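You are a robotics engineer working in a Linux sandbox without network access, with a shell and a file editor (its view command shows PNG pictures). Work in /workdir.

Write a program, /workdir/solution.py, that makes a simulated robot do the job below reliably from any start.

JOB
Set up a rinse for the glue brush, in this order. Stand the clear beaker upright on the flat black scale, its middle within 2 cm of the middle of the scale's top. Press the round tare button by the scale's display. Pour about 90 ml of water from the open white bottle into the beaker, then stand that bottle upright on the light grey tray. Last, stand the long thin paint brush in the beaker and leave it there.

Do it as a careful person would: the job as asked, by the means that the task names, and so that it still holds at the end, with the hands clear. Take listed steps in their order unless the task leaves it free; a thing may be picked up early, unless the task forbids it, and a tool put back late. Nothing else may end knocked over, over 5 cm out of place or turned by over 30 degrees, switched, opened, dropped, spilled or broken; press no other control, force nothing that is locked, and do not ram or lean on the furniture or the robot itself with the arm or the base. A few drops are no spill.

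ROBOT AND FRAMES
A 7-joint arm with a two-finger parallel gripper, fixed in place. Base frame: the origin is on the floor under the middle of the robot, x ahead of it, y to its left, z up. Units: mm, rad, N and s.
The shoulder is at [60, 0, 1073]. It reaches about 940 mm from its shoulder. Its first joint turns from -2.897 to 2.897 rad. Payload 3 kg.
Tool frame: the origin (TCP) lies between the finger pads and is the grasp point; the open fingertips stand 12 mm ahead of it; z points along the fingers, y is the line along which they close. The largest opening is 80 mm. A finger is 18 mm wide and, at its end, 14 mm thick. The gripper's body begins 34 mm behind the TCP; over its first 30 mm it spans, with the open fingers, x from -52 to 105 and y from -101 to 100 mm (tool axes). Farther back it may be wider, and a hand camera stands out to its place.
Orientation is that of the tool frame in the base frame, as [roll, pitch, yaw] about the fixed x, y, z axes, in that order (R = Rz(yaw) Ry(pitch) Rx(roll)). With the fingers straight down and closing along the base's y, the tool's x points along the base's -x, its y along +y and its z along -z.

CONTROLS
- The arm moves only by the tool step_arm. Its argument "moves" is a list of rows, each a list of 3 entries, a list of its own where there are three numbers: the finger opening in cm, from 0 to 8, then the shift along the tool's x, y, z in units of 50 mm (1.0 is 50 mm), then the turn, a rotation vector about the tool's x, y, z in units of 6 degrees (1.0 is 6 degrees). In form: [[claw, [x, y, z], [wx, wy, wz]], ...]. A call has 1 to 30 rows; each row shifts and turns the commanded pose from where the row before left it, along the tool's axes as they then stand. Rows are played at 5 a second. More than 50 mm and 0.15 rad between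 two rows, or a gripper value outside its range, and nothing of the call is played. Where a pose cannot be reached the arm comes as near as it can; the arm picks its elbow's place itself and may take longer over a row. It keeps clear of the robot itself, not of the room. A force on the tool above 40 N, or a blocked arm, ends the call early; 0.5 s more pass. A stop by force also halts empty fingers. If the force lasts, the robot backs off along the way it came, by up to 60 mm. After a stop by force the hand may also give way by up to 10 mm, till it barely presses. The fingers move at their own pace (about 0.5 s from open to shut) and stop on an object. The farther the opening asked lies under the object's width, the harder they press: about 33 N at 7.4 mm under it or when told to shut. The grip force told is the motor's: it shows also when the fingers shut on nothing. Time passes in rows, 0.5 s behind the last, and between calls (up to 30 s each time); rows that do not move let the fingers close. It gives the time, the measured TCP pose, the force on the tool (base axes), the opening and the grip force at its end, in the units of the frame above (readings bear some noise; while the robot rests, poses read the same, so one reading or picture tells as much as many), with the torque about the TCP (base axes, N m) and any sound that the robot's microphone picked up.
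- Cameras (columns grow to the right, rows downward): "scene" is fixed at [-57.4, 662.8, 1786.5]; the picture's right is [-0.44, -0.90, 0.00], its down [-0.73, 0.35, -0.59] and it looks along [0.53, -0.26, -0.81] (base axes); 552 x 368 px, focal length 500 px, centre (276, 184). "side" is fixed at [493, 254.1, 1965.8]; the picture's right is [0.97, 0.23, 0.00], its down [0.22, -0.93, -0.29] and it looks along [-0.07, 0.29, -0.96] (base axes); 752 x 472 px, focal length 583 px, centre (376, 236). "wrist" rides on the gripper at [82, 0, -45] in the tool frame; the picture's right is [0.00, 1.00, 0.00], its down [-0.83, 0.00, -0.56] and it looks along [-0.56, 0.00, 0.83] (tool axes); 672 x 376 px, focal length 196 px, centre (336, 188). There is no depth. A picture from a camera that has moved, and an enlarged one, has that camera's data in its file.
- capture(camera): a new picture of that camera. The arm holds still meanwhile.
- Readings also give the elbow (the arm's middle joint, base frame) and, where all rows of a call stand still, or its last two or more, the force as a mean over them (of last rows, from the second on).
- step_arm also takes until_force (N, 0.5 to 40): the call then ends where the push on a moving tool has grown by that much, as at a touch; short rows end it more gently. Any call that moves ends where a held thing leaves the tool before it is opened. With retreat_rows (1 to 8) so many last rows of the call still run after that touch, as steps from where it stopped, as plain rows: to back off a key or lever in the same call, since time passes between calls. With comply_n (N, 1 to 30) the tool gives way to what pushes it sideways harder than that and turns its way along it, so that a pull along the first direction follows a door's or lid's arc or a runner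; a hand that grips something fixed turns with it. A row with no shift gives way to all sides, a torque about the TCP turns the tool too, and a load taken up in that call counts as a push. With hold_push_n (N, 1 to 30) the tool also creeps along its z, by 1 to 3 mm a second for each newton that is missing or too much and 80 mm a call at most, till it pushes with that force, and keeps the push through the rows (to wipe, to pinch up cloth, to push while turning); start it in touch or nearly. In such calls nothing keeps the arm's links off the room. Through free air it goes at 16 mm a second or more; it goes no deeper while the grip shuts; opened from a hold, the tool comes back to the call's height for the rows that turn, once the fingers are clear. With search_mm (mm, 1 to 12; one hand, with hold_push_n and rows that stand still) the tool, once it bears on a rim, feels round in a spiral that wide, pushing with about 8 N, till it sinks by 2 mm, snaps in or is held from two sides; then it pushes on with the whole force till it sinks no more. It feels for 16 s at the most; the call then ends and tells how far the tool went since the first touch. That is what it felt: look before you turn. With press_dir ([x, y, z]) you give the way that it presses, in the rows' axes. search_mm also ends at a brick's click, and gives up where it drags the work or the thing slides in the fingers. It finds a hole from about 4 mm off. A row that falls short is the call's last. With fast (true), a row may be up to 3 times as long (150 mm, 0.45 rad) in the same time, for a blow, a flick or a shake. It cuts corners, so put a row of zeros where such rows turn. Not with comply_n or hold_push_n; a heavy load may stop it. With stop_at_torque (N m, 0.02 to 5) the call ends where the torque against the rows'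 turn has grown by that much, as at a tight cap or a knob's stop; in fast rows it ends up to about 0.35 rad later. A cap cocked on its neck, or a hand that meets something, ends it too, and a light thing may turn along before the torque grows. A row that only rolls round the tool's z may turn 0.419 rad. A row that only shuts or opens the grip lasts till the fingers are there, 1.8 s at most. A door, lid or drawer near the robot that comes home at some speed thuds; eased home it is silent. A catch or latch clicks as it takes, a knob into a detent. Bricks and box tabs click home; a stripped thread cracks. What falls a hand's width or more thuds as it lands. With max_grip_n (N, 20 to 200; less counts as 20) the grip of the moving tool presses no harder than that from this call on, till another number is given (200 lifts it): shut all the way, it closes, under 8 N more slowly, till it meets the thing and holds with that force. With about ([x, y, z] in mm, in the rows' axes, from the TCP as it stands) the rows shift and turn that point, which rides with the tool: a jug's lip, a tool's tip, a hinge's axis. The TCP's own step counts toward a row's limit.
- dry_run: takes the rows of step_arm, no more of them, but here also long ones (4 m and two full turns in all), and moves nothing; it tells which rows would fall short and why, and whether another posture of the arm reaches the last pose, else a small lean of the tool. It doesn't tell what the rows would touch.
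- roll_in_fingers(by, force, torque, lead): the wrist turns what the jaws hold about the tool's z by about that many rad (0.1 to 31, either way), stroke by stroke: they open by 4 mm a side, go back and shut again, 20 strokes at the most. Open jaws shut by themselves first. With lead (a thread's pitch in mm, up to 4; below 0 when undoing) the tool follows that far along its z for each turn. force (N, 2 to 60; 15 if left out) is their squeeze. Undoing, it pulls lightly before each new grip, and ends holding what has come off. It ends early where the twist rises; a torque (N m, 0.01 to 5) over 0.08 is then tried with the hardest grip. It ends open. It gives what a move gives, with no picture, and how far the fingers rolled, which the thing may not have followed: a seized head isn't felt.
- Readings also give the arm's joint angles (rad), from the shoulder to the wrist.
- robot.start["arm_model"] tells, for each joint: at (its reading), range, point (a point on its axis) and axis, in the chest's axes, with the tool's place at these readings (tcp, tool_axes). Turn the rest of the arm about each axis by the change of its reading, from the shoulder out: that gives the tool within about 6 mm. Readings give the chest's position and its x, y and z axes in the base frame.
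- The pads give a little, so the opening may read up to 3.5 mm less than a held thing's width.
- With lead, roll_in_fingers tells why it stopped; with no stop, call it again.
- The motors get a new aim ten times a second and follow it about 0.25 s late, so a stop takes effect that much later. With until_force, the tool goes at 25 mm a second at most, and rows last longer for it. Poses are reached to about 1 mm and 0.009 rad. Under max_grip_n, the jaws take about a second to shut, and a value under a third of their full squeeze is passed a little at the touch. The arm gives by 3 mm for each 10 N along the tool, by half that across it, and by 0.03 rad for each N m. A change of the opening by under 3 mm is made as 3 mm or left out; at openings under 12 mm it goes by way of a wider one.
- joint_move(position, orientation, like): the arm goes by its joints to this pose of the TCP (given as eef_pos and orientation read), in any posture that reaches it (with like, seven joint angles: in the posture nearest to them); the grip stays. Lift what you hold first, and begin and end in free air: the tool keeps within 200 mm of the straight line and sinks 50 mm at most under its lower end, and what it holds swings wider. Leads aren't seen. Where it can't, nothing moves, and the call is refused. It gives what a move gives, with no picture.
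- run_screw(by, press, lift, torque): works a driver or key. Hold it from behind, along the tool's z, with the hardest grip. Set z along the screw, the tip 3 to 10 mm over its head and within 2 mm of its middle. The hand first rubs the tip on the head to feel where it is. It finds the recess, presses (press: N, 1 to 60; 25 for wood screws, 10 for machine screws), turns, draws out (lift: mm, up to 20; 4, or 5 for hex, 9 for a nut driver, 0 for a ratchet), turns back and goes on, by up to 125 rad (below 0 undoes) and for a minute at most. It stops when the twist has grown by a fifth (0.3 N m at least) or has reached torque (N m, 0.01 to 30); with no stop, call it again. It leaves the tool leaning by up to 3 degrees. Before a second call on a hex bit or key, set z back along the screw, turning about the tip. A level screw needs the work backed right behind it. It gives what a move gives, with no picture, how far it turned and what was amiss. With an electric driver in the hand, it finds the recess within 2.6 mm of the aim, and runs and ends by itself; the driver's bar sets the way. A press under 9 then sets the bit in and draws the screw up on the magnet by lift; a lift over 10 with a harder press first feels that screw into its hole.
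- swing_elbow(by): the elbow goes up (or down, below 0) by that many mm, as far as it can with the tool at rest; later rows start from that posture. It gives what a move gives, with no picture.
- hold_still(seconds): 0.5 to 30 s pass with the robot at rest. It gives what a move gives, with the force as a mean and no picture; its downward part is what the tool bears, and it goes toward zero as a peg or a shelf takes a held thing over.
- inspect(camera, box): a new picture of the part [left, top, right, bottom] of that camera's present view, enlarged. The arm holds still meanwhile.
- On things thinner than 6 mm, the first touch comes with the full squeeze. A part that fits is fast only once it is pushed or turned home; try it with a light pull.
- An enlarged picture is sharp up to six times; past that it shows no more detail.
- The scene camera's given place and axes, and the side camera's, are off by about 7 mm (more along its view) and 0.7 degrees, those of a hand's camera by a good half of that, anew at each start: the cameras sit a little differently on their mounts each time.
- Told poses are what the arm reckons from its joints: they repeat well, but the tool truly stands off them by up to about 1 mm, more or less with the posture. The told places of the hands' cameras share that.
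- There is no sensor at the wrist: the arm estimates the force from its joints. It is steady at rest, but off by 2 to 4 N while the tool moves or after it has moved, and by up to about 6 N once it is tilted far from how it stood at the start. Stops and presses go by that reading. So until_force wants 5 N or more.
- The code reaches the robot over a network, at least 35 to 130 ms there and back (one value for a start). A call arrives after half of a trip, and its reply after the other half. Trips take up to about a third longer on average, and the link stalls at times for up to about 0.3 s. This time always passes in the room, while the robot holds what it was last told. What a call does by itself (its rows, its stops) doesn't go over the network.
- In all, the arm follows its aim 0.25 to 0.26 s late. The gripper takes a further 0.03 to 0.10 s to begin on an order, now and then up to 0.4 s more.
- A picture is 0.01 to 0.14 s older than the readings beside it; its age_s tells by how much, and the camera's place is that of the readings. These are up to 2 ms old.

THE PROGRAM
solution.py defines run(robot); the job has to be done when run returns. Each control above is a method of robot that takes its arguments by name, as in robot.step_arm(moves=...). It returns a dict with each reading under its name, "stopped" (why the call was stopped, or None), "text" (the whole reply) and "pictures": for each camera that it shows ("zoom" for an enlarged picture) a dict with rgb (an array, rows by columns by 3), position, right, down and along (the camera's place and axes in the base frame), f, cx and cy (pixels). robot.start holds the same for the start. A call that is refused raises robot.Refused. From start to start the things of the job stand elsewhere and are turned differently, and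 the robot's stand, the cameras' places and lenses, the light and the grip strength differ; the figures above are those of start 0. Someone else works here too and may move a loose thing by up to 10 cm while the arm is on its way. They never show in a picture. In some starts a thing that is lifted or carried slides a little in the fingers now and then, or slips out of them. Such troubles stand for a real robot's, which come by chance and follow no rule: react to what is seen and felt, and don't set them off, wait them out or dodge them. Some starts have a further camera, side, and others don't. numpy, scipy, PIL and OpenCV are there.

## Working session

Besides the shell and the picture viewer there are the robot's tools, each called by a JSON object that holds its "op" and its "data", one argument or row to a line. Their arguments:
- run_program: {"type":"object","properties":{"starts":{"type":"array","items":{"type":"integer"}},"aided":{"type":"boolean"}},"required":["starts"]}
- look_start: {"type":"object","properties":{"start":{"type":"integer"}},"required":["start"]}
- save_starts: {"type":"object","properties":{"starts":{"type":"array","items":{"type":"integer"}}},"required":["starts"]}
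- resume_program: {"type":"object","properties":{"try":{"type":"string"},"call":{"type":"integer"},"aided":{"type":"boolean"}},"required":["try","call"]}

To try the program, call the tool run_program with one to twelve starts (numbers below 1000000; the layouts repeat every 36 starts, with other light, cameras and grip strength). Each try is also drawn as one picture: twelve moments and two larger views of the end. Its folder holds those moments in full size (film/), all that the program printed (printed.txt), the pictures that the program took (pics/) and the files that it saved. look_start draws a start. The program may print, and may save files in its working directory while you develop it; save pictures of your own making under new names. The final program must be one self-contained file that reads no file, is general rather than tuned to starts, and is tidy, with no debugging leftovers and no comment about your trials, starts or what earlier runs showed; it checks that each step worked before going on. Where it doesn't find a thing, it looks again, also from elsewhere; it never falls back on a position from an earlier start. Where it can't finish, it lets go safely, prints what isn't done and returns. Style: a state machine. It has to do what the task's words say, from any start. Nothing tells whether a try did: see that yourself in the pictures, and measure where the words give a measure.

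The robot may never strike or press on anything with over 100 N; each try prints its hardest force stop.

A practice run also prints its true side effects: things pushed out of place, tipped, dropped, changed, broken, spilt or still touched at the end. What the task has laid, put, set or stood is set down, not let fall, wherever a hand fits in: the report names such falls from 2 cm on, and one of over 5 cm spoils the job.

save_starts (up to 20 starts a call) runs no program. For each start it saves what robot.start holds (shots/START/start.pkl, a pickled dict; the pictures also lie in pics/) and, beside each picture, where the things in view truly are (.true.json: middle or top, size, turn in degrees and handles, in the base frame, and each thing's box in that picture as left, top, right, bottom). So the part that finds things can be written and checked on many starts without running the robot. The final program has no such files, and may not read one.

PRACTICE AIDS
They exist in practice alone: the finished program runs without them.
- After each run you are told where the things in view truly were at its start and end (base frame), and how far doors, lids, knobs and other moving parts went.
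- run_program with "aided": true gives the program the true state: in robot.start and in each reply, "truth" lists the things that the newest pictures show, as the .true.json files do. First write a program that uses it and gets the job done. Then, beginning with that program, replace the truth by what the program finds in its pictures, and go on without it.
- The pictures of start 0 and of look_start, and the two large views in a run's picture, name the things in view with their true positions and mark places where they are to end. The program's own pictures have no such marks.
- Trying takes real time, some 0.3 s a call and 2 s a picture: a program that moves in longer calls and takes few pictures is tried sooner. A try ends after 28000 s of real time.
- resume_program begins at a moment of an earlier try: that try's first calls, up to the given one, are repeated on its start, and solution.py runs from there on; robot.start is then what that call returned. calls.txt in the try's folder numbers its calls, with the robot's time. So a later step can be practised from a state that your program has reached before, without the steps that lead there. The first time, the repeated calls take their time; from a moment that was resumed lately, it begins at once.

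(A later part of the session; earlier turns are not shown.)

```bash
cd /workdir; cat src/g1_things.py src/g2_worker.py
```

```text
# ------------------------------------------------- knowing where things are

TOPS = {"bench": 0.0, "scale": SCALE_TOP, "tray": TRAY_FLOOR}
RESTS_ON = {"bench": ["bench"], "scale": ["bench"], "tray": ["bench"],
            "bottle": ["bench", "tray"], "beaker": ["bench", "scale"], "brush": ["bench"]}


class Things:
    """The places of the things that aren't in the hand."""

    def __init__(self):
        self.places = {}
        self.dropped = set()    # these may lie on anything
        self.alarms = Counter()
        self.leeway = deg(2)    # how far a standing thing may lean

    def top_of(self, support):
        return shift(place_of(self.places[support]) + TOPS[support] * Z)

    def stands_on(self, name, support):
        if name not in self.places or support not in self.places:
            return False
        offset = place_of(self.places[name]) - place_of(self.top_of(support))
        return abs(offset[2]) < 2 and length(offset) < 15 and tilt_of(self.places[name]) < self.leeway

    def is_tilted(self, name):
        return name in self.places and tilt_of(self.places[name]) > 0.7

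    def on_bench(self, poses, margin):
        """Whether each of the poses is that far in from the bench's edges."""
        x, y, _ = place_of(inv(self.places["bench"]) @ poses).T
        return (x < BENCH_END - margin) & (y > BENCH_FRONT + margin)

    def possible(self, name, support, poses):
        """Whether the thing can be in each of the poses: on that support, and not inside another thing."""
        if name == "bench" or "bench" not in self.places:
            return np.ones(len(poses), bool)
        middles, allowed = moved_balls(poses, np.zeros((1, 4))), self.on_bench(poses, 0)
        for other in self.places.keys() - {name} & {*TOPS, "bottle" if name == "beaker" else "bench"}:
            inside = gap_to_solids(middles, {other: self.places[other]}) <= 0
            allowed &= inside if other == support != "bench" else ~inside
        return allowed

    def unexplained(self, name, view):
        """The view without the edges of the other things."""
        return replace(view, claimed=tuple(posed(pose, outline_in(view, SHAPES[other], pose))
                                           for other, pose in self.places.items() if other != name))

    def best_match(self, name, views, centre, reach):
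        """The place within reach of the centre where the thing matches best, and the score."""
        views = [self.unexplained(name, view) for view in views]
        found = [NO_MATCH]
        for support in TOPS if name in self.dropped else RESTS_ON[name]:
            if support == "bench":
                middle, span = np.r_[centre[:2], BENCH_Z], reach
            elif support in self.places and length(place_of(self.top_of(support)) - centre) < reach + 100:
                middle, span = place_of(self.top_of(support)), 110
            else:
                continue
            allowed = partial(self.possible, name, support)
            found.append(search(SHAPES[name], views, middle, span, allowed))
            if name == "beaker" and name in self.dropped:
                pose, score = search(SHAPES["fallen beaker"], views, middle, span, allowed)
                found.append((pose @ ON_ITS_SIDE, score))
        if name == "brush" and name in self.dropped and "beaker" in self.places:
            rim, allowed = place_of(self.places["beaker"]) + BEAKER_HEIGHT * Z, partial(self.possible, name, "bench")
            found += [self.leaning_brush(views), search(SHAPES[name], views, rim, 60, allowed)]
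        return with_lean(SHAPES[name], max(found, key=score_of), views)

    def own_match(self, name, views):
        """The best match of the thing at the place that it had, and the score."""
        place = self.places[name]
        if not self.is_tilted(name):
            return with_lean(SHAPES[name], fit(SHAPES[name], place, views), views)
        if name == "beaker":
            pose, score = fit(SHAPES["fallen beaker"], place @ inv(ON_ITS_SIDE), views)
            return pose @ ON_ITS_SIDE, score
        return self.leaning_brush(views)

    def leaning_brush(self, views):
        """The best match of the brush as it leans in the beaker, any way round, and the score."""
        shape = SHAPES["brush"]
        poses = brush_poses(self.places["beaker"], *grid(turns(360, 3), deg(np.arange(24, 39, 1.5))))
        scores = np.concatenate([scores_of(shape, batch, views) for batch in np.split(poses, 24)])
        return max((fit(shape, pose, views) for pose in poses[np.argsort(-scores)[:5]]), key=score_of)

    def find(self, name, views, centre, reach):
        """Finds a thing whose place isn't known; tells whether it did."""
        place, score = self.best_match(name, views, centre, reach)
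        if score > SHAPES[name].needed:
            self.places[name] = place
        return name in self.places

    def locate(self, name, views):
        """Finds the thing where it was or, if it clearly matches better there, nearby; tells whether it did."""
        shape, was = SHAPES[name], self.places[name]
        place, score = self.own_match(name, views)
        if score < 1.6 * shape.needed:
            rival, rival_score = self.best_match(name, views, place_of(was), 130)
            if rival_score > max(shape.needed, 1.6 * score):
                place, score = rival, rival_score
        if score > shape.needed and differ(shape, place, was, 4):
            self.places[name] = place
        return score > shape.needed / 2

    def confirm(self, name, view, is_target):
        """Makes sure that the view doesn't show the thing elsewhere; a target close by must show where it was.

        A thing that keeps raising alarms is one that single views misjudge, and is left to the sense of touch.
        """
        shape, was = SHAPES[name], self.places[name]
        if name in FLAT and "bottle" in self.places:
            view = view.behind(apply(self.places["bottle"], SHAPES["bottle"].hull))
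        if self.alarms[name] >= 3 or not in_sight(shape, was, view):
            return
        closely = is_target and length(place_of(was) - place_of(view.pose)) < 330
        place, score = self.own_match(name, [view])
        if score < (1.6 if closely else 0.7) * shape.needed:
            rival, rival_score = self.best_match(name, [view], place_of(was), 115)
            if rival_score > max(shape.needed, 2 * score) and length(place_of(rival) - place_of(was)) < 120:
                place, score = rival, rival_score
        slack = (7 if name in ROUND else 14) if closely else 30
        if differ(shape, place, was, slack) or (closely and score < shape.needed / 2):
            self.alarms[name] += 1
            raise Moved(name)

    def free_spots(self, name, near):
        """Some places on the bare bench for the thing, as near and with as much room round them as can be."""
        spots = shift(level_grid(place_of(near), 19, 45, BENCH_Z).reshape(-1, 3)) @ turn(Z, yaw_of(near))
        others = {other: place for other, place in self.places.items() if other != name}
        balls = moved_balls(spots, BALLS[name])
        room = gap_to_solids(balls, others)
        order = np.argsort(length(place_of(spots) - place_of(near)) + 3 * np.maximum(70 - room, 0))
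        free = ((room > 20) & self.on_bench(shift(balls[..., :3]), 40).all(0))[order]
        if not free.any():
            raise Trouble("there is no free spot")
        return spots[order[free][:8]]


# ---------------------------------------------------------- handling things

class Hold:
    """A thing in the fingers; its grip is its pose in the tool's frame."""

    def __init__(self, name, grip, width):
        self.name, self.width = name, width
        self.grip = self.planned = grip

    def is_firm(self, width):
        """Whether this opening of the fingers shows that they still have the thing by the same part."""
        return width > self.width - min(4, self.width / 2)

    def follow(self, view, tool):
        """Corrects the grip where the view shows that the thing has slid or turned between the fingers."""
        judge = {"bottle": self.grip_by_bore, "brush": self.grip_by_bristles}.get(self.name)
        grip, balls = judge(view, tool) if judge else self.grip, BALLS[self.name]
        if length(moved_balls(grip, balls) - moved_balls(self.grip, balls)).max() > 5:
            self.grip = grip
        if length(rotation_between(self.planned, self.grip)) > deg(5.5):
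            self.planned = self.grip
            raise Swivelled(f"the {self.name} has swivelled in the fingers")

    def grip_by_bore(self, view, tool):
        """The camera looks down the bottle's neck: the mouth tells where it is, and the far end how it leans."""
        view, mouth = replace(view, screens=()), slide(Z, BOTTLE_HEIGHT)
        angles, aside, sag = grid(np.arange(-22, 22.1, 0.5), np.arange(-2.5, 2.6, 0.5), np.arange(-5, 2.1))
        grips = turn(Y, deg(angles)) @ slide(Y, aside) @ self.grip @ slide(Z, sag)
        scores = view.hollow(tool @ grips, BORE_ENDS[0])
        if scores.max() < 0.55:
            return self.grip
        rough = fine = grips[scores.argmax()]
        x, y, z, roll, pitch = grid([-0.3, 0, 0.3], [-0.3, 0, 0.3], [-1, 0, 1], np.arange(-2, 3), np.arange(-4, 5))
        for step in (1, 0.6, 0.3):
            changes = shift(step * np.c_[x, y, z]) @ spin(step * deg(1.5) * np.c_[roll, pitch, 0 * x])
            grips = fine @ mouth @ changes @ inv(mouth)
            near, far = [view.hollow(tool @ grips, end) for end in BORE_ENDS]
            best = (near + far).argmax()
            fine = grips[best]
        return fine if far[best] > 0.5 else rough

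    def grip_by_bristles(self, view, tool):
        """The handle looks much the same however the brush swivels, so only the sight of the bristles counts."""
        angles, along = grid(np.arange(-40, 41, 2), np.arange(-8, 9, 2))
        pivot = shift(apply(self.grip, [[inv(self.grip)[0, 3], 0, BRUSH_AXIS]])[0])
        grips = pivot @ turn(Y, deg(angles)) @ inv(pivot) @ self.grip @ slide(X, along)
        scores = scores_of(SHAPES["brush"], tool @ grips, [view.half]) - 0.002 * abs(along)
        best = grips[scores.argmax()]
        is_clear = scores.max() > max(0.25, scores[abs(angles) <= 4].max() + 0.05)
        return best if is_clear and view.half.stripe(tool @ best[None], *BRISTLES)[0].mean() > 0.2 else self.grip


class Worker:
    """Takes, carries and sets down things, with an eye on them all the way."""

    def __init__(self, robot):
        self.hand = Hand(robot)
        self.eye = Eye(robot, self.hand)
        self.things = Things()
        self.places = self.things.places
        self.planner = Planner(Arm(robot.start), self.places)
        self.hold = None

    @property
    def held_place(self):
        return self.hand.aim @ self.hold.grip

    def here(self):
        return self.planner.from_here(self.hand.joints, self.hand.aim, self.hold.grip if self.hold else np.eye(4))

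    def bearing(self, point):
        return np.arctan2(*(point - self.planner.arm.shoulder)[1::-1])

    def bench_point(self, bearing, distance):
        return np.r_[self.planner.arm.shoulder[:2] + distance * as_pairs(np.exp(1j * bearing)), BENCH_Z]

    def look_down(self, point, heading, tilt):
        """A view, as it is told, from high over the point; none if the arm can't get there."""
        self.rise()
        goal = aloft(self.planner, shift(point) @ hand_axes(self.bearing(point) + np.pi + heading, tilt))
        try:
            route = self.planner.from_anywhere(goal[None], self.hand.joints)[0].best()
            self.swing(goal, route.first[0])
        except Trouble:
            return []
        self.hand.grip(OPEN)
        return [self.eye.snap()]

    def look_round(self, point):
        """Looks at the point from several sides, for lost things and at those near it; tells which don't show."""
        views = [view.corrected(self.eye.correction) for heading, tilt in ((70, 15), (0, 5), (-70, 15))
                 for view in self.look_down(point, deg(heading), deg(tilt))]
        if not views:
            raise Trouble("the hand can't get a view from above")
        missing = set()
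        for name in RESTS_ON:
            if name not in self.places:
                found = self.things.find(name, views, point, 250)
            else:
                near = name != "bench" and length((place_of(self.places[name]) - point)[:2]) < 220
                found = not near or self.things.locate(name, views)
            if not found:
                missing.add(name)
        return missing

    def verify(self, *names):
        """Makes sure, from several sides, of things that stand together."""
        missing = self.look_round(place_of(self.places[names[0]])).intersection(names)
        if missing:
            raise Moved(min(missing))

    def check_hold(self):
        """Makes sure that the thing is still held, and how; gives the view past it."""
        view = self.eye.look()
        if not self.hold.is_firm(self.hand.width):
            raise Trouble(f"the {self.hold.name} has slipped")
        self.hold.follow(view, self.hand.pose)
        return view.behind(apply(self.held_place, SHAPES[self.hold.name].hull))

    def watch(self, *targets):
        """Takes a look, and makes sure of all that it shows."""
        view = self.check_hold() if self.hold else self.eye.look()
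        for name in [name for name in self.places if name != "bench"]:
            self.things.confirm(name, view, name in targets)

    def rise(self):
        """Takes the empty hand back or up, and on to where it can swing freely."""
        if self.hand.aim[2, 3] < TRAVEL_Z - 10:
            leg = Leg(self.hand.opening)
            routes, back, up = self.here().fork([0.0, 60.0], [0.0, 40.0, 90.0])
            routes = routes.to(raised(backed(routes.last, back), up), leg.touching("top", *SOLIDS))
            routes = routes.to(aloft(self.planner, routes.last), leg)
            poses = routes.poses[np.lexsort((-routes.gap, np.isinf(routes.effort), routes.cost))[0]]
            if not self.hand.run(poses[1:], 35, 0.13):
                if self.hand.reading["stopped"]:
                    raise Trouble("the hand met something on its way up")
                self.swing(aloft(self.planner, self.hand.aim), self.hand.joints)

    def swing(self, pose, joints, splits=2):
        """Goes by the joints to the pose, in that posture; where the arm finds no way, by way of half way there."""
        if self.hand.swing_to(pose, joints):
            return
        if not splits:
            raise Trouble("the arm finds no way there")
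        half = (self.hand.joints + joints) / 2
        self.swing(raised(self.planner.arm.forward(half[None])[0][0], 20), half, splits - 1)
        self.swing(pose, joints, splits - 1)

    def go_near(self, route, opening, *targets):
        """Goes to the route's stand-off by the targets."""
        self.swing(route.poses[0, 0], route.first[0])
        self.hand.grip(opening)
        self.watch(*targets)
        self.hand.move(route.poses[0, 1])
        self.watch(*targets)

    def take(self, name, grasps, errand):
        """Grips the thing in a way that lets the errand be done with it or, failing that, lets it be put aside."""
        self.rise()
        plan = partial(plan_pick, self.planner, self.hand.joints, name, grasps)
        try:
            route = plan(errand)
        except Trouble:
            route = plan(lambda routes: set_on(routes, name, self.things.free_spots(name, self.places[name])))
        stand_off, grasp = route.poses[0, 1:3]
        relative = inv(self.places[name]) @ grasp
        if name == "brush":
            relative = raised(relative, -min(self.places[name][2, 3] - BENCH_Z, 9))
        self.go_near(route, OPENINGS[name], name)
        for share in (0.45, 0.0):
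            goal = shift(share * (place_of(stand_off) - place_of(grasp))) @ self.places[name] @ relative
            if self.hand.feel(goal, 12, mm=5):
                if name != "brush" or share or length(place_of(goal) - place_of(self.hand.aim)) > 15:
                    raise Trouble(f"the hand met something on its way to the {name}")
            self.watch(name)
        self.hand.grip(SHUT)
        if abs(self.hand.width - WIDTHS[name]) > min(4.5, 0.6 * WIDTHS[name]):
            self.hand.grip(OPENINGS[name])
            raise Moved(name)
        place, tool = self.places.pop(name), self.hand.pose
        grip = inv(tool) @ (facing(place, tool) if name in ROUND else place)
        grip[1, 3] = 0      # the fingers have centred it
        self.hold = Hold(name, grip, self.hand.width)
        self.things.dropped.discard(name)

    def carry(self, places, look):
        """Carries the held thing through these poses in short stretches, with a look after each."""
        for place in places:
            arrived = not differ(SHAPES[self.hold.name], self.held_place, place, 2)
            while not arrived:
                steps = between(self.hand.aim, place @ inv(self.hold.grip), 15, 0.08)
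                self.hand.move(*steps[:3])
                look()
                arrived = len(steps) <= 3

    def set_down(self, spots, look):
        """Carries the held thing over one of the spots, feels it down there and lets go."""
        name = self.hold.name
        *way, place, _ = set_on(self.here(), name, spots).best().places[0, 1:]
        self.carry([*way, raised(place, min(35, way[-1][2, 3] - place[2, 3]))], look)
        if not self.hand.feel(raised(place, -12) @ inv(self.hold.grip), 6):
            raise Trouble(f"the {name} met nothing to stand on")
        self.let_go(place if name == "brush" else shift(place_of(place)))

    def stand(self, support):
        """Stands the held thing on the middle of the support."""
        name = self.hold.name
        self.set_down(self.things.top_of(support)[None], partial(self.watch, support))
        if not self.things.locate(name, [self.eye.look()]):
            raise Moved(name)

    def let_go(self, place):
        """Opens the fingers, which leaves the thing in this place, and draws back."""
        name, self.hold = self.hold.name, None
        self.places[name] = place
        self.hand.grip(OPENINGS[name])
        if not self.hand.run([backed(self.hand.aim, STAND_OFF)], 20, 0.13) and self.hand.reading["stopped"]:
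            raise Trouble(f"the hand met something as it left the {name}")

    def put_aside(self):
        """Sets the held thing on a free spot of the bench, if need be by a detour; tells whether there was a way."""
        name, here = self.hold.name, self.here()
        for route in (here, *detours(here, name)):
            try:
                spots = self.things.free_spots(name, route.places[0, -1])
                set_on(route, name, spots).best()
            except Trouble:
                continue
            self.carry(route.places[0, 1:], self.check_hold)
            self.set_down(spots, self.check_hold)
            return True
        return False

    def release(self):
        """Lowers whatever is left between the fingers till it rests, and lets go; its place is then unknown."""
        name, place = self.hold.name, self.held_place
        self.hand.wait(1.0)
        if self.hand.width > 2:
            self.hand.feel(raised(self.hand.aim, BENCH_Z - lowest(moved_balls(place, BALLS[name])) - 5), 7, mm=2)
        else:
            self.hand.run([raised(self.hand.aim, 40)], 20, 0.13)
        self.things.dropped.add(name)
        try:
            self.let_go(place)
        finally:
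            del self.places[name]
```

```bash
cd /workdir; cat src/g3_job.py
```

```text
# ------------------------------------------------------------------- the job

# Looks over the bench: bearing from the middle of things, heading from inward and tilt, all in degrees.
SURVEY_ROUNDS = [[(-22, 0, 15), (0, 80, 38), (22, -20, -8)], [(10, -80, 30), (0, 0, 10), (-15, 70, 5)],
                 [(35, 0, 20), (-35, -40, 20), (0, 130, 25)], [(60, 0, 15), (-60, 0, 15), (15, 40, 20)]]

# The bottle's tilts in degrees: no water runs at the first, and the other two bound the pour.
DRY_TILT, FIRST_TILT, LAST_TILT = 50.0, 60.0, 110.0


class Job(Worker):
    """The state machine. Each state is a method that checks its own work and returns the next state."""

    def __init__(self, robot):
        super().__init__(robot)
        self.tared = self.poured = False
        self.grams = 0.0            # of water in the beaker
        self.first_tilt = FIRST_TILT
        self.doubted = None         # the thing that the last trouble was about

    def run(self):
        state, visits = self.survey, Counter()
        while state:
            visits[state] += 1
            if visits[state] > (20 if state == self.recover else 8):
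                return self.give_up()
            try:
                state = state()
            except (Trouble, self.hand.robot.Refused) as trouble:
                print(f"{state.__name__}: {trouble}")
                self.doubted = getattr(trouble, "name", None)
                can_plan_anew = state == self.place_brush and isinstance(trouble, Swivelled)
                state = state if can_plan_anew else self.recover

    def next_step(self):
        """The state that carries on from how things stand."""
        if not self.things.stands_on("beaker", "scale"):
            return self.take_beaker
        if not self.tared:
            return self.tare
        if not (self.poured and self.things.stands_on("bottle", "tray")):
            return self.take_bottle
        return self.check if self.things.is_tilted("brush") else self.take_brush

    # ---- states

    def survey(self):
        """Looks over the bench, calibrates the hand camera on the way, and finds all things."""
        scene = self.eye.views["scene"].pose
        middle = self.bearing(place_of(scene) + scene[:3, 2] * (BENCH_Z - scene[2, 3]) / scene[2, 2])
        told = []
        for number, looks in enumerate(SURVEY_ROUNDS):
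            for aside, heading, tilt in looks:
                told += self.look_down(self.bench_point(middle + deg(aside), 570), deg(heading), deg(tilt))
            if len(told) < 2:
                continue
            centre = self.bench_point(middle, 600)
            self.eye.correction = calibrate(told, centre)
            views = [view.corrected(self.eye.correction) for view in told]
            self.places.clear()
            for name in RESTS_ON if number else ["bench", "scale"]:
                self.things.find(name, views, centre, 500)
            if len(self.places) == len(RESTS_ON):
                return self.next_step()
            if self.places:
                middle = np.mean([self.bearing(place_of(place)) for place in self.places.values()])
        raise Trouble("not found: " + ", ".join(name for name in RESTS_ON if name not in self.places))

    def take_beaker(self):
        self.take("beaker", beaker_grasps, lambda routes: set_on(routes, "beaker", self.things.top_of("scale")[None]))
        self.tared = self.tared and self.grams > 0
        return self.place_beaker

    def place_beaker(self):
        self.stand("scale")
        return self.next_step()

    def tare(self):
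        self.rise()
        scale = self.places["scale"]
        route = reach_for(self.planner, self.hand.joints, *tare_presses(scale), Leg(SHUT, "scale")).best()
        stand_off, press = route.poses[0, 1:]
        self.go_near(route, SHUT, "scale", "beaker")
        for goal in (shift(0.45 * (place_of(stand_off) - place_of(press))) @ press, raised(press, 10)):
            if self.hand.feel(goal, 12, mm=5):
                raise Trouble("the hand met something on its way to the tare button")
            self.watch("scale", "beaker")
        self.hand.feel(raised(press, -7), 7)
        self.hand.move(raised(press, 30), stand_off)
        grams = self.eye.grams(scale)
        if grams is None:
            self.look_down(place_of(scale), 0, deg(15))
            grams = self.eye.grams(scale)
        if grams is None or grams > 0.5:
            raise Trouble(f"the display shows {grams} after the tare")
        self.tared = True
        return self.next_step()

    def take_bottle(self):
        def errand(routes):
            if not self.poured:
                routes = pour_from(routes, self.places["scale"], self.places["beaker"])
                routes = routes[np.argsort(routes.cost)[:8]]
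            return set_on(routes, "bottle", self.things.top_of("tray")[None])

        self.take("bottle", bottle_grasps, errand)
        return self.place_bottle if self.poured else self.pour

    def pour(self):
        """Brings the bottle to the beaker, pours, and weighs once more with the bottle tipped back."""
        way = pour_from(self.here(), self.places["scale"], self.places["beaker"]).best().places[0, 1:]
        watch = partial(self.watch, "scale", "beaker")
        self.carry(way, watch)
        heading = yaw_of(way[-1])
        try:
            for tilt in (25, DRY_TILT, FIRST_TILT):
                self.tip(heading, tilt)
                watch()
            self.trickle(heading)
            self.tip(heading, FIRST_TILT)
            self.hand.wait(1.0)
            with suppress(Moved):
                self.grams = self.weigh(heading)
        finally:
            if self.hand.width > 5:
                self.tip(heading, 0)
        if self.grams < WANTED_GRAMS - 7:
            raise Trouble(f"there are only {self.grams} g in the beaker")
        print(f"poured {self.grams} g")
        self.poured = True
        return self.place_bottle

    def place_bottle(self):
        """Stands the bottle on the tray; on its rim or ribs it may lean, which is judged more mildly at each go."""
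        self.things.leeway += deg(2)
        self.stand("tray")
        self.verify("bottle")
        return self.next_step()

    def take_brush(self):
        self.take("brush", brush_grasps, lambda routes: lean_in(routes, self.places["beaker"]))
        return self.place_brush

    def place_brush(self):
        """Turns the brush down over the beaker, dips it in to the floor and leans it on the rim."""
        way = lean_in(self.here(), self.places["beaker"]).best().places[0, 1:4]
        self.carry(way, partial(self.watch, "beaker"))
        inside = [brush_poses(self.places["beaker"], yaw_of(way[-1]), lean) for lean in BRUSH_LEANS]
        self.carry(raised(inside[0], [110, 43]), self.check_hold)
        for place in inside:
            if self.hand.feel(place @ inv(self.hold.grip), 7, mm=3):
                break
        self.things.dropped.add("brush")
        self.let_go(inside[-1])
        return self.check

    def check(self):
        """Looks at the finished work from above."""
        self.verify("bottle")
        self.verify("beaker", "brush")
        if self.next_step() != self.check:
            return self.next_step()
        print("all done")
        return None

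    def recover(self):
        """Empties the hand, and looks again where things are."""
        spots = [self.places[self.doubted]] if self.doubted in self.places else []
        if self.hold:
            name, spot = self.hold.name, self.held_place
            if not (self.hold.is_firm(self.hand.width) and self.put_aside()):
                self.release()
            spots.append(self.places.get(name, spot))
        if not self.places.keys() >= TOPS.keys():
            return self.survey
        for spot in spots or [self.places["scale"]]:
            missing = self.look_round(place_of(spot))
            if self.doubted in missing or missing - self.places.keys():
                self.things.dropped |= missing - TOPS.keys()
                return self.survey
        return self.next_step()

    def give_up(self):
        """Tells what is left, lets go and gets clear."""
        steps = {"the beaker on the scale": self.things.stands_on("beaker", "scale"), "the tare": self.tared,
                 "the water": self.poured, "the bottle on the tray": self.things.stands_on("bottle", "tray"),
                 "the brush in the beaker": self.things.is_tilted("brush")}
        print("not done: " + (", ".join(step for step, done in steps.items() if not done) or "the last check"))
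        for way_out in (self.put_aside, self.release):
            with suppress(Trouble):
                if self.hold:
                    way_out()
        with suppress(Trouble):
            self.rise()

    # ---- pouring

    @property
    def tilt(self):
        return np.degrees(tilt_of(self.held_place))

    def tip(self, heading, tilt):
        """Brings the bottle to this tilt, in degrees, with its lip over the beaker."""
        tilts = np.linspace(self.tilt, tilt, 2 + int(abs(tilt - self.tilt) / 4.5))[1:]
        self.hand.move(*pour_poses(self.places["beaker"], heading, deg(tilts)) @ inv(self.hold.grip), mm=15)

    def trickle(self, heading):
        """Tilts the bottle little by little, and ever less as the display nears the amount."""
        tilt = self.first_tilt
        while self.grams < WANTED_GRAMS - 2 and tilt < LAST_TILT:
            tilt += np.clip((WANTED_GRAMS - self.grams) / 32, 0.3, 2 if self.grams > 1 else 2.5)
            self.tip(heading, tilt)
            if self.grams < WANTED_GRAMS - 8:
                self.hand.wait(0.5)
            self.check_hold()
            tilt = self.tilt
            self.first_tilt = max(self.first_tilt, tilt - 8)
            self.grams = max(self.grams, self.weigh(heading))

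    def weigh(self, heading):
        """The grams in the beaker; where the display is hidden, the bottle is tipped back for a look."""
        first = self.tilt
        for tilt in (first, first - 4, *[tilt for tilt in (72, 65, DRY_TILT, 25, 0) if tilt < first - 7]):
            if tilt < first:
                self.tip(heading, tilt)
            grams = self.eye.grams(self.places["scale"])
            if grams is not None:
                return grams
        raise Moved("scale")


def run(robot):
    Job(robot).run()
```

```bash
cd /workdir; cat src/c_plan.py src/d_hand.py src/f_ways.py
```

```text
# ---------------------------------------------------------------- planning

class Arm:
    """The arm's kinematics, for batches of postures."""

    def __init__(self, start):
        model = start["arm_model"]
        chest = shift(start["chest position"])
        chest[:3, :3] = np.transpose(start["chest axes"])
        self.at = np.array(model["at"])
        self.low, self.high = np.transpose(model["range"])
        self.points = apply(chest, model["point"])
        self.axes = unit(np.array(model["axis"]) @ chest[:3, :3].T)
        self.crosses = [np.cross(np.eye(3), axis) for axis in self.axes]
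        self.tool = shift(model["tcp"])
        self.tool[:3, :3] = Rotation.from_matrix(np.transpose(model["tool_axes"])).as_matrix()
        self.tool = chest @ self.tool
        self.shoulder = self.points[0]

    def forward(self, joints):
        """The tool's poses, and a point and the axis of each joint."""
        frame = shift(np.zeros((len(joints), 3)))
        points, axes = [], []
        for point, axis, cross, angle in zip(self.points, self.axes, self.crosses, (joints - self.at).T):
            points.append(frame[:, :3, :3] @ point + place_of(frame))
            axes.append(frame[:, :3, :3] @ axis)
            angle = angle[:, None, None]
            frame[:, :3, :3] = frame[:, :3, :3] @ (np.eye(3) + np.sin(angle) * cross
                                                   + (1 - np.cos(angle)) * (cross @ cross))
            frame[:, :3, 3] = points[-1] - frame[:, :3, :3] @ point
        return frame @ self.tool, np.stack(points, 1), np.stack(axes, 1)

    def approach(self, joints, goals, rounds):
        """Steps to the goals by the least joint motion, as the arm itself does; also tells the miss."""
        for _ in range(rounds):
            tool, points, axes = self.forward(joints)
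            miss = np.concatenate([(place_of(goals) - place_of(tool)) / 300,
                                   (tool[:, :3, :3] @ rotation_between(tool, goals)[..., None])[..., 0]], 1)
            effect = np.concatenate([np.cross(axes, place_of(tool)[:, None] - points) / 300, axes], 2)
            normal = np.swapaxes(effect, 1, 2) @ effect + 4e-4 * np.eye(6)
            step = (effect @ np.linalg.solve(normal, miss[..., None]))[..., 0]
            step /= np.maximum(abs(step).max(1, keepdims=True) / 0.5, 1)
            joints = np.clip(joints + step, self.low, self.high)
        return joints, length(miss)

    def postures(self, goals, near):
        """Elbow-up postures that reach the goals, with the number of the goal that each reaches."""
        swing, forearm, wrist = grid((-0.7, 0.0, 0.7), (-1.6, 0.0, 1.6), (-2.6, 0.6))
        seeds = np.stack([swing, 0.3 + 0 * swing, -swing, 1.8 + 0 * swing, forearm, 1 + 0 * swing, wrist], 1)
        which = np.repeat(np.arange(len(goals)), len(seeds) + 1)
        joints = np.tile(np.vstack([seeds, near]), (len(goals), 1))
        offset = place_of(goals)[which] - self.shoulder
        fresh = np.arange(len(joints)) % (len(seeds) + 1) < len(seeds)
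        joints[fresh, 0] += np.arctan2(offset[fresh, 1], offset[fresh, 0])
        joints, miss = self.approach(joints, goals[which], 22)
        elbow = self.forward(joints)[1][:, 3]
        good = (miss < 2e-3) & (elbow[:, 2] > self.shoulder[2] + 60) & (self.room(joints) > 0.1)
        _, first = np.unique(np.c_[which, np.round(joints[:, 4:] / 0.5)][good], axis=0, return_index=True)
        return joints[good][first], which[good][first]

    def room(self, joints):
        """How far the tightest joint is from the end of its range."""
        return np.minimum(joints - self.low, self.high - joints).min(-1)

    def balls(self, joints):
        """The tool's poses, and balls that stand for the forearm, the wrist and the hand."""
        tool, points, axes = self.forward(joints)
        elbow, wrist, across, out = points[:, 3], points[:, 5], axes[:, 5], tool[:, :3, 2]
        head = place_of(tool) - 207 * out
        centres = [elbow, wrist - 240 * axes[:, 4], wrist - 140 * axes[:, 4] + 70 * across,
                   wrist + 60 * across, wrist, (wrist + head) / 2, head + 10 * out, head - 38 * out]
        radii = np.broadcast_to([[70], [65], [45], [62], [58], [50], [50], [50]], (len(joints), 8, 1))
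        links = np.concatenate([np.stack(centres, 1), radii], 2)
        return tool, np.concatenate([links, moved_balls(tool, HAND_BALLS)], 1)


@dataclass
class Leg:
    """What the hand does on one leg of a route."""
    opening: float
    target: str = ""        # the thing that is handled: no obstacle at all
    carried: bool = False
    touches: tuple = ()     # what the fingers and the carried thing may touch

    def touching(self, *names):
        return replace(self, touches=names)


class Planner:
    """Knows the arm and the places of all things, and tells how near the one comes to the others."""

    def __init__(self, arm, places):
        self.arm, self.places = arm, places

    def gap(self, tools, body, leg, grips=None):
        """The least clearance of the body's balls, the fingers and what they carry; flat things need less of it."""
        tip = moved_balls(tools, finger_balls(leg.opening))
        if leg.carried:
            tip = np.concatenate([tip, moved_balls(tools @ grips, BALLS[leg.target])], 1)
        others = {name: pose for name, pose in self.places.items() if name != leg.target}
        near = {name: gap_to_solids(tip, {name: pose}) for name, pose in others.items()}
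        near["top"] = lowest(tip) - BENCH_Z
        gaps = [gap_to_solids(body, others), lowest(body) - BENCH_Z]
        for name in near.keys() - set(leg.touches):
            gaps.append(near[name] + 25 * (near[name] > 7) * (name in ("top", *FLAT)))
        outer = np.concatenate([body[:, -len(HAND_BALLS):], tip], 1)
        gaps.append((length(outer[..., :2] - self.arm.shoulder[:2]) - outer[..., 3]).min(1) - COLUMN_RADIUS)
        return np.min(gaps, 0)

    def from_here(self, joints, pose, grip):
        """The one route that is where the arm is."""
        return Routes(self, joints[None], joints[None], pose[None, None], grip[None], np.full(1, FAR), np.zeros(1))

    def from_anywhere(self, goals, joints):
        """Routes that begin at the goals in any posture, with the number of each one's goal."""
        postures, which = self.arm.postures(goals, joints)
        if not len(which):
            raise Trouble("the place is out of reach")
        way = postures - joints
        gap = np.min([self.gap(*self.arm.balls(joints + share * way), Leg(OPEN))
                      for share in np.linspace(0.2, 1, 5)], 0)
        effort = 0.3 * abs(way).max(1) + 0.08 * abs(way).sum(1)
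        return Routes(self, postures, postures, goals[which, None], goals[which], gap - 15, effort), which


@dataclass
class Routes:
    """A batch of motions through their waypoints, played on the model, with what each one costs."""
    planner: Planner
    first: np.ndarray       # the joints at the first waypoint
    joints: np.ndarray      # and at the last
    poses: np.ndarray
    grips: np.ndarray       # the carried thing's pose in the tool's frame
    gap: np.ndarray         # the least clearance on the way
    effort: np.ndarray

    def __len__(self):
        return len(self.joints)

    def __getitem__(self, which):
        return Routes(self.planner, self.first[which], self.joints[which], self.poses[which],
                      self.grips[which], self.gap[which], self.effort[which])

    @property
    def last(self):
        return self.poses[:, -1]

    @property
    def places(self):
        """The carried thing's poses at the waypoints."""
        return self.poses @ self.grips[:, None]

    @property
    def cost(self):
        tightness = 40 / np.maximum(self.gap, 1) + 0.02 * np.maximum(40 - self.gap, 0)
        return np.where(self.gap > 1, self.effort + tightness, np.inf)

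    def best(self, count=1):
        order = np.argsort(self.cost)[:count]
        order = order[np.isfinite(self.cost[order])]
        if not len(order):
            raise Trouble("no clear way was found")
        return self[order]

    def fork(self, *ranges):
        """A copy of each route for each combination of the values, and the values of each copy."""
        which, *values = grid(np.arange(len(self)), *ranges)
        return self[which], *values

    def charged(self, effort):
        return replace(self, effort=self.effort + effort)

    def to(self, goals, leg):
        """The routes, led on straight to the goals."""
        arm = self.planner.arm
        joints, gap, effort = self.joints.copy(), self.gap.copy(), self.effort.copy()
        steps = between(self.last, goals, 30, 0.2)
        for poses in steps:
            live = np.isfinite(effort) & (gap > 1)
            if not live.any():
                break
            reached, miss = arm.approach(joints[live], poses[live], 3)
            stride, room = abs(reached - joints[live]).max(1), arm.room(reached)
            strain = 8 * np.maximum(0.35 - room, 0) ** 2 + 2 * np.maximum(0.8 - reached[:, 3], 0)
            fails = (miss > 0.01) | (stride > 0.45) | (room < 0.05)
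            effort[live] += np.where(fails, np.inf, 0.25 * stride + strain / len(steps))
            gap[live] = np.minimum(gap[live], self.planner.gap(*arm.balls(reached), leg, self.grips[live]))
            joints[live] = reached
        poses = np.concatenate([self.poses, steps[-1][:, None]], 1)
        return replace(self, joints=joints, poses=poses, gap=gap, effort=effort)

    def carry(self, places, leg):
        """The routes, led on so that the carried thing goes through these poses."""
        routes = self
        for place in places:
            routes = routes.to(place @ inv(self.grips), leg)
        return routes

    def lift(self, heights, leg):
        """The routes, led straight up till all of the carried thing is at these heights or higher."""
        foot = lowest(moved_balls(self.places[:, -1], BALLS[leg.target]))
        return self.to(raised(self.last, np.maximum(heights - foot, 0)), leg.touching("top", *SOLIDS))


# ------------------------------------------------------------------- moving

class Hand:
    """Moves the tool, and keeps its aim: the pose that it was last told to take, kept from drifting."""

    def __init__(self, robot):
        self.robot = robot
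        self.reading = robot.start
        self.aim = self.pose
        self.opening = OPEN

    @property
    def pose(self):
        pose = shift(self.reading["eef_pos"])
        pose[:3, :3] = Rotation.from_euler("xyz", self.reading["orientation"]).as_matrix()
        return pose

    @property
    def joints(self):
        return np.array(self.reading["joint angles"])

    @property
    def width(self):
        return self.reading["gripper_width"]

    def settle(self, aim):
        """Takes the new aim if the tool has got there, else the tool's pose; tells which."""
        miss = place_of(self.pose) - place_of(aim)
        arrived = not self.reading["stopped"] and length(miss) < 6 and length(rotation_between(self.pose, aim)) < 0.05
        self.aim = shift(miss / 2) @ aim if arrived else self.pose
        return arrived

    def play(self, rows, aim, **options):
        """Plays the rows that lead to aim; tells whether the tool got there."""
        try:
            self.reading = self.robot.step_arm(moves=rows, **options)
        except self.robot.Refused as refusal:
            raise Trouble(f"the arm can't move so ({refusal})")
        return self.settle(aim)

    def run(self, goals, mm, rad, **options):
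        """Goes straight from goal to goal; tells whether it got to the last one."""
        poses = [self.aim]
        for goal in goals:
            poses += between(poses[-1], goal, mm, rad)
        rows = [[self.opening / 10, (place_of(inv(a) @ b) / 50).tolist(),
                 (rotation_between(a, b) / deg(6)).tolist()] for a, b in zip(poses, poses[1:])]
        return all(self.play(rows[i:i + 30], poses[min(i + 30, len(rows))], **options)
                   for i in range(0, len(rows), 30))

    def move(self, *goals, mm=35.0, rad=0.13):
        if not self.run(goals, mm, rad):
            raise Trouble(f"the arm stopped short ({self.reading['stopped']})")

    def feel(self, goal, force, mm=1.5):
        """Creeps towards the goal till it meets something; tells whether it did."""
        return not self.run([goal], mm, 0.05, until_force=force)

    def grip(self, opening):
        self.opening = opening
        self.play([[opening / 10, [0, 0, 0], [0, 0, 0]]] * 2, self.aim)

    def swing_to(self, pose, joints):
        """Goes by the joints to the pose, in that posture; tells whether the arm found a way."""
        orientation = Rotation.from_matrix(pose[:3, :3]).as_euler("xyz")
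        try:
            self.reading = self.robot.joint_move(position=place_of(pose).tolist(),
                                                 orientation=orientation.tolist(), like=joints.tolist())
        except self.robot.Refused:
            return False
        self.settle(pose)
        return True

    def wait(self, seconds):
        self.reading = self.robot.hold_still(seconds=seconds)


# ---------------------------------------------------------- ways to do each step

TRAVEL_Z = 1210.0
STAND_OFF = 110.0
HEADINGS = turns(360, 10)
CARRY_HEIGHTS = BENCH_Z + np.array([38.0, 70.0, 105.0, 180.0])

POUR_TILTS = deg([0, 25, 50, 65, 80, 100])
LIP_HEIGHTS = [93, 88, 58, 32, 20, 21]      # over the beaker's rim, at these tilts
LIP_SHORT = [80, 45, 12, 7, 6, 4]           # of the beaker's middle; the stream arcs forward
BRUSH_LEANS = deg([18, 25])                 # going in, and as it is let go


def aloft(planner, poses):
    """The poses, brought to where the arm can swing freely."""
    offset = (place_of(poses) - planner.arm.shoulder) * [1, 1, 0]
    high = poses.copy()
    high[..., :3, 3] = planner.arm.shoulder + unit(offset) * np.clip(length(offset), 400, 580)[..., None]
    high[..., 2, 3] = np.maximum(TRAVEL_Z, poses[..., 2, 3])
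    return high


def carrying(name):
    return Leg(WIDTHS[name], name, carried=True)


def facing(place, tool):
    """The pose of a round thing, turned about its axis so that its x lies on the hand camera's side."""
    across = (inv(place) @ tool)[..., :2, 1]
    return place @ turn(Z, np.arctan2(across[..., 0], -across[..., 1]))


def beaker_grasps(beaker):
    """Grasps round the beaker under its rim, with the drawback of each; if it is lying, a little over its axis."""
    lying = tilt_of(beaker) > 1
    if lying:
        headings, tilts = grid([0.0, np.pi], deg([-32, -42, -52, 58, 68]))
    else:
        headings, tilts = grid(HEADINGS, deg([0, 15, -15, 30, -30, 42, -42]))
    depths = np.minimum(34 / np.cos(tilts) - 29 * np.tan(abs(tilts)) - 6, 20)
    return raised(beaker @ slide(Z, BEAKER_HEIGHT - depths) @ hand_axes(headings, tilts), 5 * lying), abs(tilts)


def bottle_grasps(bottle):
    """Slanting grasps under the shoulder, from which the hand camera looks into the mouth."""
    return backed(bottle @ slide(Z, 83) @ hand_axes(HEADINGS, deg(60)), 3.5), 0 * HEADINGS


def brush_grasps(brush):
    """Grasps across the handle, best with the fingers slanting towards the bristles and the camera over them."""
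    back, headings, tilts = grid([14.0, 38.0, 62.0, 80.0, 96.0], [0, np.pi], deg([55, 38, 25, 5, -20, -40]))
    heights = 1 + 12 * np.cos(tilts) + 9 * abs(np.sin(tilts))
    grasps = brush @ slide(X, -back) @ slide(Z, heights) @ hand_axes(headings, tilts)
    return grasps, (back / 40) ** 2 + 3 * headings + 2 * abs(tilts * np.cos(headings) - deg(25))


def tare_presses(scale):
    """Poses in which the lowest part of the shut fingertips just touches the tare button."""
    headings, tilts = grid(HEADINGS[::2], deg([0, 25, -25]))
    button = shift(apply(scale, [TARE_BUTTON])[0])
    return backed(button @ hand_axes(headings, tilts) @ slide(X, 8 * np.sign(tilts)), 12), 4 * abs(tilts)


def reach_for(planner, joints, grasps, drawbacks, leg):
    """Routes from aloft, by way of a stand-off behind or above, to the grasps that leave room for the hand."""
    roomy = planner.gap(grasps, moved_balls(grasps, HAND_BALLS), leg) > 1
    if not roomy.any():
        raise Trouble(f"there is no room for the hand at the {leg.target}")
    grasps, drawbacks = grasps[roomy], drawbacks[roomy]
    routes, which = planner.from_anywhere(aloft(planner, backed(grasps, STAND_OFF)), joints)
    routes, above = routes.fork([0, 1])
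    which = np.repeat(which, 2)
    near = raised(backed(grasps[which], STAND_OFF * (1 - above)), STAND_OFF * above)
    routes = routes.charged(drawbacks[which] + 0.3 * above).to(near, Leg(leg.opening)).to(grasps[which], leg)
    place = planner.places[leg.target]
    if leg.target in ROUND:
        place = facing(place, routes.last)
    return replace(routes, grips=inv(routes.last) @ place)


def take_off(routes, heights, leg):
    """The routes, led up to these heights, where the carried thing is then turned right side up."""
    routes = routes.charged((heights - CARRY_HEIGHTS[0]) / 25).lift(heights, leg)
    place, pivot = routes.places[:, -1], shift(place_of(routes.last))
    upright = pivot @ spin(unit(np.cross(place[:, :3, 2], Z)) * tilt_of(place)[:, None]) @ inv(pivot) @ place
    return routes.carry([raised(upright, heights - upright[:, 2, 3])], leg)


def detours(route, name):
    """Routes that lift the carried thing, draw it towards the arm's foot and turn it; the least of them first."""
    leg = carrying(name)
    routes, heights, inward, twists = route.fork(CARRY_HEIGHTS, [0, 120, 240], deg([0, 50, -50, 100, -100]))
    routes = routes.charged((heights - CARRY_HEIGHTS[0]) / 25 + inward / 100 + abs(twists)).lift(heights, leg)
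    tcp = place_of(routes.last)
    way = unit((route.planner.arm.shoulder - tcp) * [1, 1, 0]) * inward[:, None]
    routes = routes.to(shift(tcp + way) @ turn(Z, twists) @ shift(-tcp) @ routes.last, leg)
    _, firsts = np.unique(routes.last.round(1), axis=0, return_index=True)
    return [routes[[k]] for k in sorted(firsts, key=routes.cost.item) if np.isfinite(routes.cost[k])]


def set_on(routes, name, spots):
    """Routes that carry the thing, as low as they can, to one of the spots, set it down there and draw back."""
    leg = carrying(name)
    headings = [0.0] if name == "brush" else HEADINGS[::2]
    routes, which, headings, heights = routes.fork(np.arange(len(spots)), headings, CARRY_HEIGHTS)
    places = spots[which] @ turn(Z, headings)
    routes = take_off(routes, heights, leg).carry([raised(places, heights - places[:, 2, 3])], leg)
    routes = routes.carry([places], leg.touching("top", *FLAT))
    return routes.to(backed(routes.last, STAND_OFF), Leg(OPENINGS[name], name, touches=("top", *FLAT)))


def pour_poses(beaker, heading, tilt):
    """The poses of the bottle, tilted towards heading with its lip over the beaker."""
    short, height = np.interp(tilt, POUR_TILTS, LIP_SHORT), np.interp(tilt, POUR_TILTS, LIP_HEIGHTS)
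    lip = shift(place_of(beaker)) @ turn(Z, heading) @ slide(X, -short) @ slide(Z, BEAKER_HEIGHT + height)
    return lip @ turn(Y, tilt) @ shift([-NECK_RADIUS, 0, -BOTTLE_HEIGHT])


def pour_from(routes, scale, beaker):
    """Routes that carry the bottle to the beaker and can tilt it there, best with the display in the camera's view."""
    leg = carrying("bottle")
    routes, headings, heights = routes.fork(HEADINGS, CARRY_HEIGHTS[:3])
    poses = [pour_poses(beaker, headings, tilt) for tilt in POUR_TILTS]
    routes = routes.charged(np.interp(np.sin(headings - yaw_of(scale)), [0.1, 0.5, 1], [4, 0.3, 0]))
    routes = take_off(routes, heights, leg).carry([raised(poses[0], heights - CARRY_HEIGHTS[0]), poses[0]], leg)
    tilted = routes.carry(poses[1:], leg.touching("beaker"))
    return replace(routes, gap=tilted.gap, effort=tilted.effort)


def brush_poses(beaker, heading, lean):
    """The brush's poses as it stands across the beaker's middle, with its bristles towards heading."""
    floor = 3.5
    middle = (BEAKER_HEIGHT + floor) / 2
    return (shift(place_of(beaker) + middle * Z) @ turn(Z, heading) @ turn(Y, np.pi / 2 - lean)
            @ slide(X, (middle - floor - 2) / np.cos(lean) - BRUSH_HALF) @ slide(Z, -BRUSH_AXIS))


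def lean_in(routes, beaker):
    """Routes that bring the brush level to the beaker or short of it, turn it down, dip it in, lean it and leave."""
    leg = carrying("brush")
    routes, headings, heights, short = routes.fork(HEADINGS, CARRY_HEIGHTS[[1, 3]], [0, 220])
    inward = unit((routes.planner.arm.shoulder - place_of(beaker)) * [1, 1, 0])
    level = slide(inward, short) @ shift(place_of(beaker)) @ turn(Z, headings) @ shift([-50, 0, BEAKER_HEIGHT + 65])
    level = raised(level, np.maximum(heights - level[:, 2, 3], 0))
    inside = [brush_poses(beaker, headings, lean) for lean in BRUSH_LEANS]
    routes = take_off(routes, heights, leg).carry([level, raised(inside[0], 110)], leg)
    routes = routes.carry(inside, leg.touching("top", "beaker", "scale"))
    return routes.to(backed(routes.last, STAND_OFF), Leg(OPENINGS["brush"], "brush", touches=("beaker",)))


def plan_pick(planner, joints, name, grasps, errand):
    """The best route to a grasp of the thing from which its errand can be done."""
    place = planner.places[name]
    leg = Leg(OPENINGS[name], name, touches=("top", *FLAT) if place[2, 3] > BENCH_Z + 2 else ("top",))
    routes = reach_for(planner, joints, *grasps(place), leg).best(144)
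    plans = []
    for start in range(0, len(routes), 24):
        errands = errand(routes[start:start + 24])
        if np.isfinite(errands.cost).any():
            plans.append(errands.best())
            if plans[-1].gap[0] > 12:
                break
    if not plans:
        raise Trouble(f"there is no clear way to take the {name}")
    return min(plans, key=lambda plan: plan.cost[0])
```

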